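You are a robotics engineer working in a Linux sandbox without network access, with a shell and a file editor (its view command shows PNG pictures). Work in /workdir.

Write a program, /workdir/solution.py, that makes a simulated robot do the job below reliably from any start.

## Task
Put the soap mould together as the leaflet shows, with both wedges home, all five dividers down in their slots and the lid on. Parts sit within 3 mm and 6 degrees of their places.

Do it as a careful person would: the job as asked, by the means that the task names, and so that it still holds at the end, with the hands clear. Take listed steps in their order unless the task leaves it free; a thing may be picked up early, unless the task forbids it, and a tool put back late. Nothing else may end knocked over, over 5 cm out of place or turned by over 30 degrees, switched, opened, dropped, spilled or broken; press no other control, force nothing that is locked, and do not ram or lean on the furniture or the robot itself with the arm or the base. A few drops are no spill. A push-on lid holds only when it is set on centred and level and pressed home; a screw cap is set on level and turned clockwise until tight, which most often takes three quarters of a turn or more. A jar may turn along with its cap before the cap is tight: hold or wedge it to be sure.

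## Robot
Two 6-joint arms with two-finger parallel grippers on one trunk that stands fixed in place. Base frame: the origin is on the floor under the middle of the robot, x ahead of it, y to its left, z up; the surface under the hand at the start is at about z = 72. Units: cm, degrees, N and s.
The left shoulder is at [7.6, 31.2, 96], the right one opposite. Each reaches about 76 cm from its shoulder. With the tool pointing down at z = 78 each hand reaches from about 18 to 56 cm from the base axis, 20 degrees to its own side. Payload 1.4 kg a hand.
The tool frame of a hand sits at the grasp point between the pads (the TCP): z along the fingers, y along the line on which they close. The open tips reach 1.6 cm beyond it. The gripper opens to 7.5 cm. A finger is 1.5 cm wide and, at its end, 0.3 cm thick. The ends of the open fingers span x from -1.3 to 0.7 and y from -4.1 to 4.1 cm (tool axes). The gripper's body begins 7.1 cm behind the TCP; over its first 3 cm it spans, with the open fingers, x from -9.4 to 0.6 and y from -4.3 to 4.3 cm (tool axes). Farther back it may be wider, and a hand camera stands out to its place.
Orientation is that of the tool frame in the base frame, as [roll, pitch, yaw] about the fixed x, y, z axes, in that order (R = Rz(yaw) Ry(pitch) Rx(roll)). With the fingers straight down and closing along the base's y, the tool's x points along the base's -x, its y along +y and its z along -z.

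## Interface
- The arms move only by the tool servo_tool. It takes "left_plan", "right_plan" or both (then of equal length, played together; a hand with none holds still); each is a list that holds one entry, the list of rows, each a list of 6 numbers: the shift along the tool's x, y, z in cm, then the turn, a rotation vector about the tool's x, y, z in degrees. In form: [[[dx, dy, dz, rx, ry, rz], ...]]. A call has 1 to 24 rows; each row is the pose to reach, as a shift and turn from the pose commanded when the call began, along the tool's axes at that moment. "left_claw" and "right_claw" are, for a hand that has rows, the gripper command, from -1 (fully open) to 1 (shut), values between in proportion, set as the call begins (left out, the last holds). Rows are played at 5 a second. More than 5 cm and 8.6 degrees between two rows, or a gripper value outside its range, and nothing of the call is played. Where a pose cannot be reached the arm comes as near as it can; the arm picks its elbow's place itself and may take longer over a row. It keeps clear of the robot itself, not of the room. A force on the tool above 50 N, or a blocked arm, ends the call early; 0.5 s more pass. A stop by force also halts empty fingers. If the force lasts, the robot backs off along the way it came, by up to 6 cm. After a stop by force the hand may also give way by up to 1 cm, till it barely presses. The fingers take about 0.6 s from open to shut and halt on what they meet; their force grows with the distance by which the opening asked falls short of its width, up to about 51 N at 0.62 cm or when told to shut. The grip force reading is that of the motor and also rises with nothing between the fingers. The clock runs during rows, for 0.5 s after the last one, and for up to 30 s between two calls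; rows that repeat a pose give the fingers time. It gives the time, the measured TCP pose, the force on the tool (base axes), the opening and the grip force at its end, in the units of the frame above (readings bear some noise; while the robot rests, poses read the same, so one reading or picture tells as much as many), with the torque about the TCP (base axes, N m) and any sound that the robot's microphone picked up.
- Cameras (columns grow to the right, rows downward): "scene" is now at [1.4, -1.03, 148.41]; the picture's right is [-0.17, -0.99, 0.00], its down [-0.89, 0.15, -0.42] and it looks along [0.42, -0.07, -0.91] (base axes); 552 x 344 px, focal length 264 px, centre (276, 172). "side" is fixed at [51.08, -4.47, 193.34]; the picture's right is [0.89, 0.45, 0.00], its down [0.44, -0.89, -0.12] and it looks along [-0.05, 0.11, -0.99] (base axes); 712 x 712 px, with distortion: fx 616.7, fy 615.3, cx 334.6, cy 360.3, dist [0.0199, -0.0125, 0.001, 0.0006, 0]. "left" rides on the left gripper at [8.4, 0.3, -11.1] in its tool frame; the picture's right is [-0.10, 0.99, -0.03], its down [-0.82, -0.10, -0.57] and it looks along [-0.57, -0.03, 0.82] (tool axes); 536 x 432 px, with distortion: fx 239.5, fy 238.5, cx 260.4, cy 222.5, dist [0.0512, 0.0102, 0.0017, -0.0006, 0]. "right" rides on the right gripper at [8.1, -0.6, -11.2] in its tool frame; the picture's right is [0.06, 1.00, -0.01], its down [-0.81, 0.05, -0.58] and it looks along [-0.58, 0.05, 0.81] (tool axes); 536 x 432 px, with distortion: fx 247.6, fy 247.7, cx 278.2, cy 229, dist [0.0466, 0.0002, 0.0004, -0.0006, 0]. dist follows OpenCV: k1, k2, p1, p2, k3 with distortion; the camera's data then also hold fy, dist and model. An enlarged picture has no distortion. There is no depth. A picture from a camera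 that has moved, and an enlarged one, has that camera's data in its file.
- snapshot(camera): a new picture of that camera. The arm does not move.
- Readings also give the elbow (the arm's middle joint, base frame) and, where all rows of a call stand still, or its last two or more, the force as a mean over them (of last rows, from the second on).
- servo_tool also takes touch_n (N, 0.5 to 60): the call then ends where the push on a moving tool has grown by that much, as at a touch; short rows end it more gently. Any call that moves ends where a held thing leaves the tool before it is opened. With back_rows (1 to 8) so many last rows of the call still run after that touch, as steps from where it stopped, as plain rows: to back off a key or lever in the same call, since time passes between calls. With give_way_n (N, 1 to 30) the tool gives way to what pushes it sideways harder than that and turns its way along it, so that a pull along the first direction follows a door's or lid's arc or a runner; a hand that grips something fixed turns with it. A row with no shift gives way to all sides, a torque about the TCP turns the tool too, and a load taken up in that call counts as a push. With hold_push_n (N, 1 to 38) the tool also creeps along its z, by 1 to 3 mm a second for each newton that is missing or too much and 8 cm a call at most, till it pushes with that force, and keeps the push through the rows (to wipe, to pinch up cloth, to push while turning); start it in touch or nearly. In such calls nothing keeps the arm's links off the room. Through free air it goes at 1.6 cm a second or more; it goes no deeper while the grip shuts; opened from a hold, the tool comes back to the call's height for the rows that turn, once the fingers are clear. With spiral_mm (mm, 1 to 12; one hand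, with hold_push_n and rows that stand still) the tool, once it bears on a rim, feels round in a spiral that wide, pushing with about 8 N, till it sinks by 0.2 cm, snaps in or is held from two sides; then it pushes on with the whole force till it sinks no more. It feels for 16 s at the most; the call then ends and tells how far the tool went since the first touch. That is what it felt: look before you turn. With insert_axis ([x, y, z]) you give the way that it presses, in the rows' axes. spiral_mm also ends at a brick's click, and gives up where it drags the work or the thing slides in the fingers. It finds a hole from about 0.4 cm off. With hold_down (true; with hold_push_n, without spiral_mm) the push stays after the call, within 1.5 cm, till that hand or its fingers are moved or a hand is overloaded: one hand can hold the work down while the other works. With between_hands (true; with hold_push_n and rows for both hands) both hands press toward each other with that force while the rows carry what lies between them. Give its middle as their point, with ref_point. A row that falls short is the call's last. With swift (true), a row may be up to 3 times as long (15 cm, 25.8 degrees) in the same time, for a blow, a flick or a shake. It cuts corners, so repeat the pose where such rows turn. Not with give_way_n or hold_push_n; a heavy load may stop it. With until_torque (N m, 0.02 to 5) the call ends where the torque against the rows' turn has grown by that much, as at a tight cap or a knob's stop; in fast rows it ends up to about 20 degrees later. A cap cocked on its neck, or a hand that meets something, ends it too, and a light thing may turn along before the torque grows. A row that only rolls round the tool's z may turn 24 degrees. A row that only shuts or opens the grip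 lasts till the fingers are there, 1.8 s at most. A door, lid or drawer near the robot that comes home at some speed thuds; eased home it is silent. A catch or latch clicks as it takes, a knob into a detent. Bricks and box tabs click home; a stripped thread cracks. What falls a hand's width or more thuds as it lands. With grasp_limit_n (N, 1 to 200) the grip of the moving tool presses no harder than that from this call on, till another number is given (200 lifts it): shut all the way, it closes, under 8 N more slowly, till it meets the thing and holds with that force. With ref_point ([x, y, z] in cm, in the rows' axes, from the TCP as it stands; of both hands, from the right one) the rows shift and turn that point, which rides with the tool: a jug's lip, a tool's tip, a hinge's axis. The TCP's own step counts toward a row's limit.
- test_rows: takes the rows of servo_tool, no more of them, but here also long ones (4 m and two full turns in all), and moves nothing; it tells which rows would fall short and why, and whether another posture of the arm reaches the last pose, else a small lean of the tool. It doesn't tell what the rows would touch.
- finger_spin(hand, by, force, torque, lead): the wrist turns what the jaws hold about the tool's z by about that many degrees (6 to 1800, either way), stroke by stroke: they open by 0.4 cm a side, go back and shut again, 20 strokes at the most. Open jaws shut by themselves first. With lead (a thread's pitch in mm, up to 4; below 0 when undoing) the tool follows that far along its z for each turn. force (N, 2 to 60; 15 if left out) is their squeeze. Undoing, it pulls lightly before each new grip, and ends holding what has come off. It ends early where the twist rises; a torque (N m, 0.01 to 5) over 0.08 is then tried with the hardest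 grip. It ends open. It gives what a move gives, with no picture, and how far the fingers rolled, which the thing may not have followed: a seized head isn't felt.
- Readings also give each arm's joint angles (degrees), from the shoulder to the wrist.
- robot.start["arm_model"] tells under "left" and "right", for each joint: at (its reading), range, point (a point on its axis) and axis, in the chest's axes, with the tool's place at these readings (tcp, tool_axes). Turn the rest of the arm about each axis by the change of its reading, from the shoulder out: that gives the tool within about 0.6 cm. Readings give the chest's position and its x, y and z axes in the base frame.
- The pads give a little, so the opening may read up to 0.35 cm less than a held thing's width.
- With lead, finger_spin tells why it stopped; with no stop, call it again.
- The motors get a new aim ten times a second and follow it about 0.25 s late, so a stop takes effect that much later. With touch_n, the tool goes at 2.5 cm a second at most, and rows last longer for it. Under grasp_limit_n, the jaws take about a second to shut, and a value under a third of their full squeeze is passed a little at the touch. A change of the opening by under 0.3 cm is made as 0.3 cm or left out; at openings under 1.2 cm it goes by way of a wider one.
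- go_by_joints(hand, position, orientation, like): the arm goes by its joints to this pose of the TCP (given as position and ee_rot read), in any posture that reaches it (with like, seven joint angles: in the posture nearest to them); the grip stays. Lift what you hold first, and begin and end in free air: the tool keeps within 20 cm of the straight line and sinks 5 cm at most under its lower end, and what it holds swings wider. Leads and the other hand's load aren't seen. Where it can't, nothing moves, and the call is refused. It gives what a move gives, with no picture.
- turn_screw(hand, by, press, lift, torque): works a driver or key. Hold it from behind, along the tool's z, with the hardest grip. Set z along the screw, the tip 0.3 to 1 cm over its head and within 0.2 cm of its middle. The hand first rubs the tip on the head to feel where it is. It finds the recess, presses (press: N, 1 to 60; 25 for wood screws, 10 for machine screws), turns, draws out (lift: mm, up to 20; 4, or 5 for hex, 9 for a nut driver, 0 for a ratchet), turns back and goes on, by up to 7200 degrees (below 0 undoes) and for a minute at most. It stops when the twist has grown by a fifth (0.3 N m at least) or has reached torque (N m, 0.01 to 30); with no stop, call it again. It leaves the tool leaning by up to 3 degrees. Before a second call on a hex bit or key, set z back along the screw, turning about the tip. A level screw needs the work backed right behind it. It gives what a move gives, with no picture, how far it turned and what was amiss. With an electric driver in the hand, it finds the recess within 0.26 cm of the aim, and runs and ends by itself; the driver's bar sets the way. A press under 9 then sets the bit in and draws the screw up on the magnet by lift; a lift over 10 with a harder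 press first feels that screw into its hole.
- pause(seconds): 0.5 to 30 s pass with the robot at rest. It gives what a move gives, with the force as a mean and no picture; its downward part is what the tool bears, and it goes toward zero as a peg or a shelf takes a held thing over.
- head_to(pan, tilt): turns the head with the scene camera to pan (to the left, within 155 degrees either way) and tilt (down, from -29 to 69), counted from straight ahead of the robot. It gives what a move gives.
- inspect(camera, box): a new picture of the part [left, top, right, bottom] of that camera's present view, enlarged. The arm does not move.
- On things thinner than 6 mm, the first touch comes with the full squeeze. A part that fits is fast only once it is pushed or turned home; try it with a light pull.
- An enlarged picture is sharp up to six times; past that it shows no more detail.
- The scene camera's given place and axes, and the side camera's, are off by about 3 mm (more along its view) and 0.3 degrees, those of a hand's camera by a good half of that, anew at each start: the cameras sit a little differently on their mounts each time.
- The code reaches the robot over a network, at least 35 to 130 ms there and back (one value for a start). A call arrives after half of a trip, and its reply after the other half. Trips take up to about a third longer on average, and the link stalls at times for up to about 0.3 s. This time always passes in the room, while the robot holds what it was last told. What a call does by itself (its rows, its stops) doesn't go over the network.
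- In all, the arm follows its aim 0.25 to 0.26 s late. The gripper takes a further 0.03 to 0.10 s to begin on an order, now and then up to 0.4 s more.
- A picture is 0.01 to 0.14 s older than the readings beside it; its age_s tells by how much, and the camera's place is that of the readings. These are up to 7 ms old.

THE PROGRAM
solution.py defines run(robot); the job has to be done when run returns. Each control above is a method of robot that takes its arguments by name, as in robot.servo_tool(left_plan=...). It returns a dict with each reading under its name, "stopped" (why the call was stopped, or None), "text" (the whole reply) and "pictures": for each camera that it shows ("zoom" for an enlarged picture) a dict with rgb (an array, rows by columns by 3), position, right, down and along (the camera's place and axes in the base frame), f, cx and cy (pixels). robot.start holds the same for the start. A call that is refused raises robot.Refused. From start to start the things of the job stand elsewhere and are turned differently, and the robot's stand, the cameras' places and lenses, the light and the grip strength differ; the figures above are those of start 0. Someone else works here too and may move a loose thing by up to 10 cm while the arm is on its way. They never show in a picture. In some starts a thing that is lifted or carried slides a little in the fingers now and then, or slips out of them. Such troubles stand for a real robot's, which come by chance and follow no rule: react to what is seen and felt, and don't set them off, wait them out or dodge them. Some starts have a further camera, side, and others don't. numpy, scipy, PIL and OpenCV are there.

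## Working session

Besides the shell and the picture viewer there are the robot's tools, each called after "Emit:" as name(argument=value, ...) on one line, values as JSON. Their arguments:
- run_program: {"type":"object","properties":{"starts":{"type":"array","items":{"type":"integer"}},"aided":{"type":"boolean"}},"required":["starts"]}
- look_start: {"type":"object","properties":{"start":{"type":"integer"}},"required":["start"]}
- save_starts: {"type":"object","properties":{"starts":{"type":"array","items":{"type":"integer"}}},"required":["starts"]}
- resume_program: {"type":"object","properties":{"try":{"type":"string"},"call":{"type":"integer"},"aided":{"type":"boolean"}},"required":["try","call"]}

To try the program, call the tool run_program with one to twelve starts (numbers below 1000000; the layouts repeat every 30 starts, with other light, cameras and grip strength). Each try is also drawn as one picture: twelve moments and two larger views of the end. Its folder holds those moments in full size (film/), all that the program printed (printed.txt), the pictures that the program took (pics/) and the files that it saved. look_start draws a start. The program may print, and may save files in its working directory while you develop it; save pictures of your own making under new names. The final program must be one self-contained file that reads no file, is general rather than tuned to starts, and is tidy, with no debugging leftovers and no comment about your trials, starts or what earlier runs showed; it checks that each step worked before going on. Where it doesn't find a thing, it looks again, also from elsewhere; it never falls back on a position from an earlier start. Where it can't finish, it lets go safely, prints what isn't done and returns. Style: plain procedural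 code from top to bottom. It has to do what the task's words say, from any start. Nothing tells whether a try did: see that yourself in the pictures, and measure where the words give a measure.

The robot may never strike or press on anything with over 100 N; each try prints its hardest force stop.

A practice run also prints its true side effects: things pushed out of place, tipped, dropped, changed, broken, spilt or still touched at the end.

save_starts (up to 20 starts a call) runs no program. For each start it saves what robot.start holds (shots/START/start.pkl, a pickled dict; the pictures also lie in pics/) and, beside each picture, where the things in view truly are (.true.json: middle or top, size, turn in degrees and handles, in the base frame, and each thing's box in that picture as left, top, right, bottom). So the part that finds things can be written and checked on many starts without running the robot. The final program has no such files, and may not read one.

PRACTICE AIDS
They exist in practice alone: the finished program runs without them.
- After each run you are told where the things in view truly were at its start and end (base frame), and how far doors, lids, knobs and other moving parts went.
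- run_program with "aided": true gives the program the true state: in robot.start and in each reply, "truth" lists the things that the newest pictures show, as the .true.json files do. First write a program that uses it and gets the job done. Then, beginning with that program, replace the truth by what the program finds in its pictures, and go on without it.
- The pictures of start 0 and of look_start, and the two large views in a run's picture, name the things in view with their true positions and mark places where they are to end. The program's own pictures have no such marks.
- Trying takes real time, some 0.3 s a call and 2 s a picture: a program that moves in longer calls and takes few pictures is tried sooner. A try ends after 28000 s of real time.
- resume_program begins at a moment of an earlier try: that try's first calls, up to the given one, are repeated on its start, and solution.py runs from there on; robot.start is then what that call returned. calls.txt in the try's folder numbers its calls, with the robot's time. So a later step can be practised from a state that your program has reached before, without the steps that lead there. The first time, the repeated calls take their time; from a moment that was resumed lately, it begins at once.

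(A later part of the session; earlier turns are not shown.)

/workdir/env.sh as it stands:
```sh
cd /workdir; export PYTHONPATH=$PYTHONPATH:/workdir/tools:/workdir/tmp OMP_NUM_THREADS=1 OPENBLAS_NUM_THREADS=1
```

```bash
. /workdir/env.sh; cd /workdir; wc -l src/*.py; cat build.sh; cat src/p9c_job.py; cat src/t_sides.py; cat src/dev.py
```

```text
    74 src/dev.py
    66 src/p1_geometry.py
   158 src/p2_shapes.py
    44 src/p3_kinematics.py
    70 src/p4_calibration.py
   232 src/p5_vision.py
   215 src/p6_parts.py
   194 src/p7_motion.py
   161 src/p8_survey.py
   283 src/p9a_planning.py
   349 src/p9b_handling.py
   125 src/p9c_job.py
    24 src/t_rep.py
    19 src/t_self.py
     4 src/t_sides.py
     7 src/t_survey.py
  2025 total
#!/bin/bash
# build.sh [test files...]
cd /workdir; cat src/p[0-9]*.py "$@" src/dev.py > solution.py; cp solution.py tmp/sol.py; python -m py_compile solution.py
# ---------------------------------------------------------------- the job

def holder():
    return next((arm for arm in job.arms.values() if arm.held), None)


def carry(move, place):
    """Bring the held part to a station, planning anew where it has slid or doesn't go in; tells whether it was set down."""
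    part = move.part
    for attempt in range(8):
        first = open_places()[0]
        in_turn = first.kind == part.kind or (first.kind != "side" and part.kind != "lid")
        as_planned = move.arm.held and displacement(part.kind, move.arm.hold, inv(move.grasp)) < 1
        if not (in_turn and as_planned and attempt <= move.station.in_mould):
            move = (in_turn and attempt < 5 and plan(part, place)) or plan(part, None)
        if not move:
            break
        if move.station.next_grasp is not None:
            hand_over(move)
        elif insert(move):
            part.pose = move.station.pose
            release(move)
            return True
        elif move.arm.held:
            move.arm.setbacks.append(move.station.pose @ move.grasp)
            observe(move.arm, part)
            review(look_at_mould(part), 4 * Z, 14)
        if not holder():
            return False
    put_down(holder())
    return False


def put_down(arm):
    """Lower the held part, however it sits in the hand, onto the free front of the board and let go."""
    part = arm.held
    tool = pose((0, -15.5, 0) - np.append(part.pose[:2, 3], lowest(part))) @ tool_now(arm)
    if effort(arm, tool) < np.inf:
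        travel(arm, raised(tool, 4))
    gap = headroom(height_map(scenery(part)), moved(part.pose, job.shapes[part.kind].rim))
    glide(arm, raised(arm.aim, -max(gap, 0) - 0.3), speed=0.7)
    release(Record(arm=arm, part=part, width=arm.opening, put_lean=0))


def next_move(place):
    """The best move toward filling the place; the part that was begun with comes first."""
    loose = [part for part in job.parts if part.kind == place.kind and not part.place]
    for parts in ([part for part in loose if part is place.part], [part for part in loose if part is not place.part]):
        moves = [move for move in (plan(part, place) for part in parts) if move]
        if moves:
            return min(moves, key=lambda move: move.cost)
        if parts and on_base(parts[0]):
            break
    return None


def on_base(part):
    return (np.abs(moved(part.pose, job.shapes[part.kind].rim)[:, :2]) < (12, 9)).all(1).any()


def check(arm, part):
    """Measure a part that was handled; tells whether it was seen. The mould shows best from both sides, with the hands parked."""
    if not on_base(part):
        return observe(arm, part)
    close = look_at(part, arm.name)
    park_both()
    views = look_at_mould(part)
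    seen = track(part, close + views)
    review(views, 4 * Z, 14, part)
    return seen


def work_on(place):
    """One step toward filling the place, and a look at what came of it."""
    loose = [part for part in job.parts if part.kind == place.kind and not part.place]
    if not loose:
        search(np.array(STORES[place.kind], float), place.kind)
        return
    part = min(loose, key=lambda part: norm(part.pose[:3, 3] - place.pose[:3, 3]))
    calm = True
    if place.tries % 3 != 1 and misfit(part, place)[1] > 0.2 and is_seated(part, place, (0.1, 1.3, 1)):
        place.presses += 1
        arm = press(part)
    else:
        move = next_move(place)
        if move and not (place.kind == "lid" and place.tries == 1 and move.cost > 6):
            part = move.part
            park(other_arm(move.arm))
            if pick(move):
                place.part, calm = part, carry(move, place)
            else:
                part.misses += 1
            arm = max(job.arms.values(), key=lambda arm: np.abs(arm.joints - arm.park).max())
        else:
            arm = drag(part)
    if not (calm and check(arm, part)):
        forget(part)
        search(part.pose[:3, 3], part.kind)
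        place.part = next((part for part in job.parts[::-1] if part.kind == place.kind), None)


def assemble():
    find_parts(survey())
    job.places, job.grasps = make_places(), {kind: grasp_set(kind) for kind in COUNTS}
    while open_places() and open_places()[0].tries < 12:
        place = open_places()[0]
        place.tries += 1
        try:
            work_on(place)
        except (job.robot.Refused, ValueError) as error:
            print(f"A step with the {place.kind} was broken off: {error}")
            if holder():
                put_down(holder())
            search(4 * Z, place.kind)
    park_both()


def run(robot):
    start_job(robot)
    if not find_board():
        print("Not done: the work board with the mould's base wasn't found.")
        return
    assemble()
    if open_places():
        print("Not done, not in place:", ", ".join(place.kind for place in open_places()))


_mp = make_places
make_places = lambda: _mp()[:2]

# ---- development harness
import pickle as _pk, time as _tm, copy as _cp, traceback as _tb, os as _os, sys as _sys, resource as _rs
np.set_printoptions(precision=2,suppress=True,linewidth=200)
_D=Record(w=_tm.time(),log=[],n=0,truth=None,t=0,npic=0,out=None,views=[])
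def dbg(*a):
    if _D.out is None: _D.out=open('dbg.txt','w')
    print('[%d p%d t%.0f c%.0f w%.0f]'%(_D.n,_D.npic,_D.t,_tm.process_time(),_tm.time()-_D.w),*[round(float(x),2) if isinstance(x,(float,np.floating)) else x for x in a],file=_D.out,flush=True)
class _Proxy:
    def __init__(s,r):
        s._r=r;s.start=r.start;s.Refused=r.Refused;s._keep('start',{},r.start)
    def _keep(s,name,kw,r):
        if r.get('truth'): _D.truth=r['truth']
        _D.t=r.get('t',_D.t)
        _D.log.append((name,kw,{k:(v if k!='pictures' else {c:{a:(b if a!='rgb' else b.shape) for a,b in p.items()} for c,p in v.items()}) for k,v in r.items()}))
        if r.get('stopped'): dbg('STOPPED',name,r['stopped'])
        for w in('thud','click','crack','short'):
            if w in r.get('text',''): i=r['text'].index(w);dbg('TEXT',r['text'][max(0,i-80):i+120].replace('\n',' '))
    def __getattr__(s,name):
        def f(**kw):
            r=getattr(s._r,name)(**kw);_D.n+=1;_D.npic+=name=='inspect';s._keep(name,kw,r);return r
        return f
_photograph=photograph
def photograph(*a,**k):
    v=_photograph(*a,**k)
    if v is not None: v.npic=_D.npic;v.truth=_D.truth;_D.views.append(v)
    for o in _D.views[:-1]:
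        if _sys.getrefcount(o)<=4: o.image=None;o.tints={}
    return v
_locate=locate
def locate(view,target,*a):
    p=view.pose;ok=_locate(view,target,*a);t=pose(target)
    dbg('  locate',view.camera,view.npic,ok,view.share,view.count,difference(view.pose@inv(p)@t,t));view.parts=[(q.kind,q.pose) for q in job.parts];return ok
def _save():
    vs=[Record(**{k:x for k,x in vars(v).items() if k not in('image','tints')}) for v in _D.views]
    _pk.dump(Record(log=_D.log,views=vs,job=Record(**{k:v for k,v in vars(job).items() if k!='robot'})),open('log.pkl','wb'))
_run=run
def run(robot):
    try: _run(_Proxy(robot))
    except Exception: dbg(_tb.format_exc());print(_tb.format_exc()[-600:])
    finally: dbg('end',_rs.getrusage(0).ru_maxrss//1000,'MB');_save()
def _wrap(name,before=None,after=None):
    f=globals()[name]
    def g(*a,**k):
        s=before(*a,**k) if before else None
        r=f(*a,**k)
        if after: after(r,s,*a,**k)
        return r
    globals()[name]=g
_rel=lambda a,b:difference(inv(b)@a,np.eye(4))
def _snap(views):
    for v in views: v.parts=[(q.kind,q.pose) for q in job.parts]
_wrap('track',lambda p,v,*a:p.pose,lambda r,s,p,v,*a:(dbg(' track',p.kind,r,p.quality,_rel(p.pose,s),[x.npic for x in v if x]),_snap([x for x in v if x])))
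_wrap('pick',lambda m:dbg('PICK',m.part.kind,m.arm.name,m.part.pose[:3,3],'w',m.width,'slack',m.slack,'cost',m.cost,'lean',m.pick_lean,m.put_lean,'to',m.station.pose[:3,3]),lambda r,s,m:dbg(' picked',r,m.arm.opening))
_wrap('insert',lambda m:dbg(' INSERT',m.arm.name,m.put_lean,m.station.pose[:3,3]),lambda r,s,m:dbg(' insert',r,m.arm.opening,'hold',_rel(m.arm.hold@m.grasp,np.eye(4))))
_wrap('line_up',lambda *a:_D.npic,lambda r,s,a,p,g,*t:dbg(' line_up',r,_D.npic-s,_rel(p.pose,g) if a.held else _rel(tool_now(a),p.pose@g)))
_wrap('sink',lambda *a:_D.n,lambda r,s,a,*x:dbg(' sink',r,_D.n-s,lag(a)[2],_D.log[-1][2][a.name+'_wrist_force']))
_wrap('search',lambda c,k:dbg('SEARCH',k,c),lambda r,s,c,k:dbg(' missing',[k for k in COUNTS if missing(k)]))
_wrap('hunt',None,lambda r,s,k,v,*a:(dbg(' hunt',k,*([r.quality,r.pose[:3,3],r.pose[2,:3]] if r else []),[x.npic for x in v]),_snap(v)) if hasattr(job,'places') else 0)
_wrap('forget',lambda p:dbg(' forget',p.kind,p.pose[:3,3]))
_wrap('hand_over',lambda m:dbg('HANDOVER',m.arm.name,m.station.pose[:3,3],m.station.next_width),lambda r,s,m:dbg(' handed',[(a.name,a.held is not None,a.opening) for a in job.arms.values()]))
_wrap('poke',lambda p,*s:dbg('PUSH',p[0],s[-1]))
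def _assigned(r,s):
    for p in job.parts:
        b=[q for o,q,_ in s if o is p][0];m=[q for o,_,q in s if o is p][0]
        if p.place is not b: dbg('FILLED' if p.place else 'UNSEATED',p.kind,m)
        elif not p.place and m[0]<1.2: dbg(' misfit',p.kind,m)
    dbg(' state',*['%s%.0f/%.0f'%(p.kind[0],100*m[0],100*m[1]) for p,_,m in s if p.place])
_wrap('assign_places',lambda:[(p,p.place,min((np.array(misfit(p,q)) for q in job.places if q.kind==p.kind),key=lambda m:m[0])) for p in job.parts],_assigned)
_wrap('put_down',lambda a:dbg('ASIDE',a.name))
def _work(place,f=work_on):
    try: f(place)
    except Exception: dbg(_tb.format_exc());raise
work_on=_work
```

```bash
. /workdir/env.sh; cd /workdir; cat src/p9b_handling.py
```

```text
# ---------------------------------------------------------------- keeping track of the parts

def look(camera, target, radius, part=None):
    """A list with a located view of target, or an empty one."""
    view = photograph(camera, target, radius)
    if view is None or not (locate(view, target, 0.45, 0.6, part, 0.09) or locate(view, target, 1.1, 1.5, part, 0.09)):
        return []
    learn_from(view, target)
    return [view]


def look_at(part, *cameras):
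    radius = 14 if part.kind in ("side", "lid") else 11
    return [view for camera in cameras for view in look(camera, part.pose[:3, 3] - Z, radius, part)]


def displacement(kind, a, b):
    """How far the part's edges lie apart between two poses at the most."""
    rim = job.shapes[kind].rim[:60]
    return norm(moved(a, rim) - moved(b, rim), axis=-1).max(-1)


def track(part, views, pinch=None):
    """Update the pose of a part that is about where it was; tells whether the views show it.

    A part that is held can hardly do more than slide and turn between the pads, which close along pinch.
    """
    views = [view for view in views if view is not None]
    if not views:
        return False
    held, shift, turn = pinch is not None, 0.2, 2
    if held:
        shift, turn = 0.2 - 0.1 * pinch ** 2, 0.5 + 1.5 * pinch ** 2
    best = refit(part, views, shift, turn)
    for confined in [True] * held + [False] * (not held or part.kind != "divider"):
        if best.quality > LEAST_QUALITY[part.kind] + 0.15:
            break
        steps = job.rng.normal(size=(4000, 6)) * np.repeat([1, 15] if confined else [0.8, 10], 3)
        frames = twist(in_plane(steps, pinch) if confined else steps, part.pose[:3, 3]) @ part.pose
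        evidence = [clues(view, part.kind, part) for view in views]
        frames = rough_search(job.shapes[part.kind], evidence, frames, confined, pinch if confined else Z)
        fits = [refit(part, views, shift, turn if confined else 2, frame) for frame in frames]
        best = max([best] + [fit for fit in fits if fit.quality > best.quality + 0.04 + 7 / (1 + fit.count)], key=lambda fit: fit.quality)
    if best.quality < LEAST_QUALITY[part.kind]:
        return False
    part.pose, part.quality = best.pose, best.quality
    return True


def observe(arm, part, known=False):
    """Measure the hand and a part in or near it; for a known part the hand's own camera will do if nothing has changed."""
    views = look_at(part, arm.name)
    if arm.held:
        part.pose = tool_now(arm) @ arm.hold
    if known:
        fit = refit(part, views, 0.1, 0.7)
        if fit.quality > 0.45 and displacement(part.kind, fit.pose, part.pose) < 0.25:
            return True
    if not track(part, views + look_at(part, "scene", other_arm(arm).name), tool_now(arm)[:3, 1] if arm.held else None):
        return False
    if arm.held:
        arm.hold = inv(tool_now(arm)) @ part.pose
    return True


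def is_held(part):
    return any(arm.held is part for arm in job.arms.values())


def review(views, centre, radius, measured=None):
    """Follow or forget the parts around centre that the views don't show where they were."""
    for part in job.parts:
        if part is measured or is_held(part) or norm(part.pose[:2, 3] - centre[:2]) > radius:
            continue
        fit = refit(part, views, 0.1, 1)
        if fit.count < 60:
            continue
        if fit.quality > LEAST_QUALITY[part.kind] + 0.1:
            part.pose = fit.pose
        elif not track(part, views):
            forget(part)
    assign_places()


def assign_places():
    """Note which parts are in their places. There is more leeway for one that was seated before or has been pressed."""
    for part in job.parts:
        before, part.place = part.place, None
        for place in open_places():
            if not is_held(part) and is_seated(part, place, np.array([0.06, 0.05, 1]) * min((place is before) + place.presses, 3)):
                part.place = place
                if part.kind in PLATES:
                    part.pose = nearest_seat(part, place)


def open_places():
    return [place for place in job.places if not any(part.place is place for part in job.parts)]


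def look_at_mould(part=None):
    return [view for camera in ("scene", *job.arms) for view in look(camera, 4 * Z, 13, part)]


def search(centre, kind):
    """Take stock around centre, and then further and further away as long as a part of this kind is missing."""
    centre = np.append(np.clip(centre[:2], (-36, -20), (36, 10)), 2)
    areas = sorted(grid((-28, 0, 28), (-14, 5), [2]), key=lambda area: norm(area - centre))
    for target in [centre] + areas:
        park_both()
        views = [view for camera in ("scene", *job.arms) for view in look(camera, target, 20)]
        arm = job.arms["left" if moved(mould_frame(job.model), target)[0, 1] > 0 else "right"]
        for direction in ((-0.5, -0.4, 1), (0.5, -0.4, 1)):
            travel(arm, viewpoint(arm, target, direction, 28, 13), OPEN)
            views += look(arm.name, target, 20)
        review(views, target, 18)
        for other in COUNTS:
            guesses = [place.pose for place in open_places() if place.kind == other and norm(place.pose[:3, 3] - target) < 18]
            while missing(other) and hunt(other, views, target, 18, guesses):
                assign_places()
        if not missing(kind):
            return


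# ---------------------------------------------------------------- picking and putting

TOLERANCES = {"side": (0.1, 0.2, 0.25, 1.5, 0.7, 0.5), "end board": (0.13, 0.08, 0.25, 1, 1, 0.7), "divider": (0.13, 0.06, 0.25, 1, 1, 0.6),
              "wedge": (0.13, 0.13, 0.25, 1.5, 1.5, 1.5), "lid": (0.1, 0.1, 0.25, 1, 0.7, 0.5)}


def grip(arm, opening, force=200):
    play(arm, [arm.command - arm.sag] * 2, opening, grasp_limit_n=force)


def lag(arm):
    return (tool_now(arm) - arm.aim)[:3, 3]


def lowest(part):
    return moved(part.pose, job.shapes[part.kind].rim)[:, 2].min()


def rise(arm, goal, speed=1.0):
    """Glide up to goal, making up for friction and for stops when a part settles in the fingers."""
    for _ in range(2):
        if glide(arm, goal, speed=speed):
            break
    if lag(arm)[2] < -0.5:
        glide(arm, raised(arm.aim, min(-lag(arm)[2], 2.5)), speed=speed)


def line_up(arm, part, goal, tolerance, known=False):
    """Hover and correct by sight. goal is the pose for a held part, else the tool's offset from the part.

    The hand always comes down onto its aim, so that the joints' friction acts alike each time.
    """
    before = part.pose
    for attempt in range(6):
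        aim = goal @ inv(arm.hold) if arm.held else part.pose @ goal
        if not glide(arm, raised(aim, 1.2), aim, speed=0.7):
            return False
        arm.sag = arm.sag + 0.6 * (arm.command - arm.sag - arm.joints)
        if not observe(arm, part, known or attempt > 0):
            return False
        if displacement(part.kind, part.pose, goal if arm.held else before) > (3 if arm.held else 1):
            return False
        error = inv(goal) @ part.pose if arm.held else inv(part.pose @ goal) @ tool_now(arm)
        if (np.abs(difference(error, np.eye(4))) < np.multiply(tolerance, 1 + 0.15 * attempt)).all():
            break
    return True


def ease_out(arm):
    """Draw a side out of its rack with a leaning hand; a firm grip would jam it there."""
    height = tool_now(arm)[2, 3] + 2
    for _ in range(5):
        if tool_now(arm)[2, 3] < height:
            glide(arm, raised(arm.aim, 1.3), speed=0.5)


def lift(arm, shift, tool):
    """Raise the held part by shift, and further if it has slid down in the fingers."""
    part = arm.held
    height = lowest(part) + shift[2]
    rise(arm, pose(shift) @ tool)
    for _ in range(2):
        if not (arm.held and observe(arm, part, True) and lowest(part) < height - 0.8):
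            break
        rise(arm, raised(arm.aim, height - lowest(part)))


def pick(move):
    """Take the part and lift it clear; tells whether the hand has it."""
    arm, part = move.arm, move.part
    offset, opening = straddle(move.grasp, move.width, move.pick_lean)
    tool, (_, closing, pointing) = part.pose @ offset, (part.pose @ move.grasp)[:3, :3].T
    up = unit(Z - closing[2] * closing) if abs(closing[2]) < 0.9 else -pointing
    hover = (moved(part.pose, job.shapes[part.kind].rim) @ up).max() + 0.8 - (moved(tool, hand_points(opening + 1)) @ up).min()
    by_thin_edges = part.kind == "divider" and move.width > 1
    opening += 1.2 if by_thin_edges else move.slack
    arm.setbacks.append(tool)
    hovering = pose(hover * up) @ tool
    if not (travel(arm, raised(hovering, max(1.2, move.lift - hover)), opening)
            and line_up(arm, part, inv(part.pose) @ hovering, (0.2, 0.12, 0.2, 0.7 if move.width > 4 else 1.5, 1.5, 1.5))):
        return False
    tool = part.pose @ offset
    glide(arm, pose(0.6 * up) @ tool, speed=0.7)
    tool = raised(tool, -np.clip(lag(arm)[2], -0.5, 0.5))
    glide(arm, raised(tool, -0.8 * by_thin_edges), speed=0.5)
    if lag(arm) @ up < 1.2:
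        if part.kind != "divider" or by_thin_edges:
            grip(arm, 0, 4 if move.pick_lean else 10)
        if move.pick_lean:
            ease_out(arm)
        grip(arm, 0, 14 if by_thin_edges else 200)
        if abs(arm.opening - move.width) < min(0.6, 0.6 * move.width):
            arm.held, arm.hold = part, inv(move.grasp)
            lift(arm, move.lift * unit(Z + up * [1, 1, 0] / 2), tool)
            if arm.held:
                arm.setbacks.pop()
                return True
        grip(arm, opening)
    rise(arm, raised(hovering, 2))
    return False


def sink(arm, frame, last):
    """Lower the held part to this pose; where it hangs on a rim, sway it lightly. Tells whether it got there."""
    tool = frame @ inv(arm.hold)
    aim = raised(tool, -0.5 * last)
    axes = np.argsort(TOLERANCES[arm.held.kind][:2])
    if not glide(arm, aim, speed=0.45):
        return False
    for axis in axes:
        height = tool_now(arm)[2, 3] - tool[2, 3]
        if height < (0.2 if last else 0.45):
            return True
        sway = np.outer([0, 0.55, -0.55, 0.35, -0.25, 0.1, 0], [*frame[:3, axis], 0, 0, 0])
        sway[:, 5] = 0, 1, 1, -1, -1, 0.5, 0
        if not glide(arm, *(twist(sway, frame[:3, 3]) @ raised(tool, height - 0.35)), aim, speed=0.3):
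            return False
    return tool_now(arm)[2, 3] - tool[2, 3] < 0.45


def insert(move):
    """Lower the held part into its station, lining it up anew as long as it hangs."""
    arm, part, goal = move.arm, move.part, move.station
    high, rim, *inner = [pose(shift * goal.pose[:3, 1] + height * Z) @ tipped(goal.pose, move.put_lean) for shift, height in goal.way]
    rim, inner[-1] = raised(rim, abs(move.put_lean) / 100), raised(inner[-1], min(abs(move.put_lean) / 35, 0.75))
    tolerance = np.array(TOLERANCES[part.kind]) * (1 if len(inner) > 1 or goal.in_mould else 2)
    if not travel(arm, raised(high, 1.2) @ inv(arm.hold)) or not line_up(arm, part, high, np.repeat([0.45, 2.5], 3)):
        return False
    if not glide(arm, raised(high, min(rim[2, 3] + 0.8 - high[2, 3], 0)) @ inv(arm.hold)):
        return False
    for attempt, across in enumerate((0, 0, 0.16, -0.16)):
        aside = pose((across * goal.pose[:3, 1] + attempt * 0.05 * job.rng.normal() * goal.pose[:3, 0]) * [1, 1, 0])
        if not (arm.held and line_up(arm, part, aside @ rim, tolerance, attempt == 0)):
            return False
        if all(arm.held and sink(arm, aside @ frame, frame is inner[-1]) for frame in inner):
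            if move.put_lean or not goal.in_mould or not observe(arm, part) or is_seated(part, goal, np.add((0, 0.16, 2), 0.1 * attempt)):
                return True
        rise(arm, raised(arm.aim, (rim @ inv(arm.hold) - arm.aim)[2, 3]))
    return False


def release(move):
    """Let go and back off; a side that went in leaning is pushed upright with the lower finger."""
    arm, part = move.arm, move.part
    offset, opening = straddle(inv(arm.hold), move.width, move.put_lean)
    arm.held = None
    grip(arm, opening + 0.9)
    if move.put_lean:
        push = np.sign(move.put_lean) * np.cross(Z, part.pose[:3, 0])
        upright = part.pose @ offset
        upright = raised(upright, max(0, part.pose[2, 3] + 0.3 - moved(upright, hand_points(opening + 0.9))[:, 2].min()))
        glide(arm, pose(0.6 * push) @ upright, speed=0.3)
        glide(arm, pose((0.6 - np.clip(lag(arm) @ push, -0.6, 0)) * push) @ upright, upright, speed=0.3)
    rise(arm, raised(arm.aim, 6), 1.3)


def hand_over(move):
    """Pass the held part to the other hand."""
    giver, taker, part, meeting = move.arm, other_arm(move.arm), move.part, move.station
    back = pose(-7 * Z)
    if not travel(giver, meeting.pose @ inv(giver.hold)):
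        return
    if track(part, [photograph(giver.name, part.pose[:3, 3], 14)], tool_now(giver)[:3, 1]):
        giver.hold = inv(tool_now(giver)) @ part.pose
    if travel(taker, part.pose @ meeting.next_grasp @ back, meeting.next_width + 2):
        for distance in (4.5, 0):
            taker.sag = taker.sag + 0.6 * (taker.command - taker.sag - taker.joints)
            track(part, [photograph(taker.name, part.pose[:3, 3], 14)])
            arrived = glide(taker, part.pose @ meeting.next_grasp @ pose(-distance * Z), speed=0.7)
        if arrived and norm(lag(taker)) < 1.5:
            grip(taker, 0, 10 if meeting.next_width > 1 else 200)
            grip(taker, 0)
        if abs(taker.opening - meeting.next_width) < min(0.6, 0.6 * meeting.next_width):
            giver.held, taker.held, taker.hold = None, part, inv(meeting.next_grasp)
        empty = giver if taker.held else taker
        grip(empty, max(empty.opening, meeting.next_width) + 1.5)
        glide(empty, empty.aim @ back)
    park(giver if taker.held else taker)


def poke(spots, *shifts):
    """Set the shut fingertips on one of the spots and move them to these shifts from it; gives the arm that did so."""
    count = 6000
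    spots, leans = job.rng.choice(spots, count), job.rng.normal(size=(count, 3)) * [28, 28, 0]
    tools = pose(spots, leans) @ turned(X, 180) @ turned(Z, job.rng.uniform(0, 360, count)) @ pose(-1.6 * Z)
    ends = pose(shifts[-1] * [1, 1, 0]) @ tools
    points = hand_points(0)[::3]
    points = points[points[:, 2] < 0.3]
    heights = ndimage.maximum_filter(height_map(scenery()), 5)
    gap = np.minimum(headroom(heights, moved(tools, points)), headroom(heights, moved(ends, points)))
    costs = np.array([effort(arm, raised(tools, 4)) + effort(arm, tools) + effort(arm, ends) for arm in job.arms.values()])
    costs += np.where(gap > 0.2, 20 * (1 + tools[:, 2, 2]) + norm(spots - spots.mean(0) - shifts[-1] / 4, axis=1), np.inf)
    hand, best = np.unravel_index(costs.argmin(), costs.shape)
    arm = list(job.arms.values())[hand]
    park(other_arm(arm))
    if costs.min() < np.inf and travel(arm, raised(tools[best], 4), 0):
        for height in (2, 1):
            glide(arm, raised(tools[best], height), speed=0.7)
            arm.sag = arm.sag + 0.6 * (arm.command - arm.sag - arm.joints)
            look(arm.name, spots[best], 11)
        glide(arm, *(pose(shifts) @ tools[best]), speed=0.5)
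        rise(arm, raised(ends[best], 5))
    return arm


def press(part):
    """Push home a part that stands proud in its place."""
    rim = moved(part.pose, job.shapes[part.kind].rim)
    top = rim[rim[:, 2] > rim[:, 2].max() - 0.3].mean(0)
    return poke([top], -(5 if part.kind == "wedge" else 2) * Z)


def drag(part):
    """Slide a part that can't be grasped toward where it can, under a fingertip."""
    room, shape = room_around(part), job.shapes[part.kind]
    shifts = job.rng.uniform(-9, 9, (60, 3)) * [1, 1, 0]
    way = pose(np.linspace(0.1, 1, 10)[:, None, None] * shifts) @ part.pose
    blocked = np.maximum(-0.3 - headroom(room.heights, moved(way, shape.rim[:150])), 0).clip(0, 1).sum(0)
    costs = grasp_costs(job.grasps[part.kind], way[-1], room)[0].min((1, 2))
    far = norm(moved(mould_frame(job.model), way[-1, :, :3, 3])[:, :2] - (40, 0), axis=1)
    shift = shifts[np.argmin(np.minimum(costs, 25) + 10 * blocked + far)]
    facing = shape.facing @ part.pose[2, :3]
    top = moved(part.pose, shape.skin[facing > facing.max() - 0.05])
    return poke(0.75 * top + 0.25 * top.mean(0), -1.5 * Z, shift - 1.5 * Z)
```

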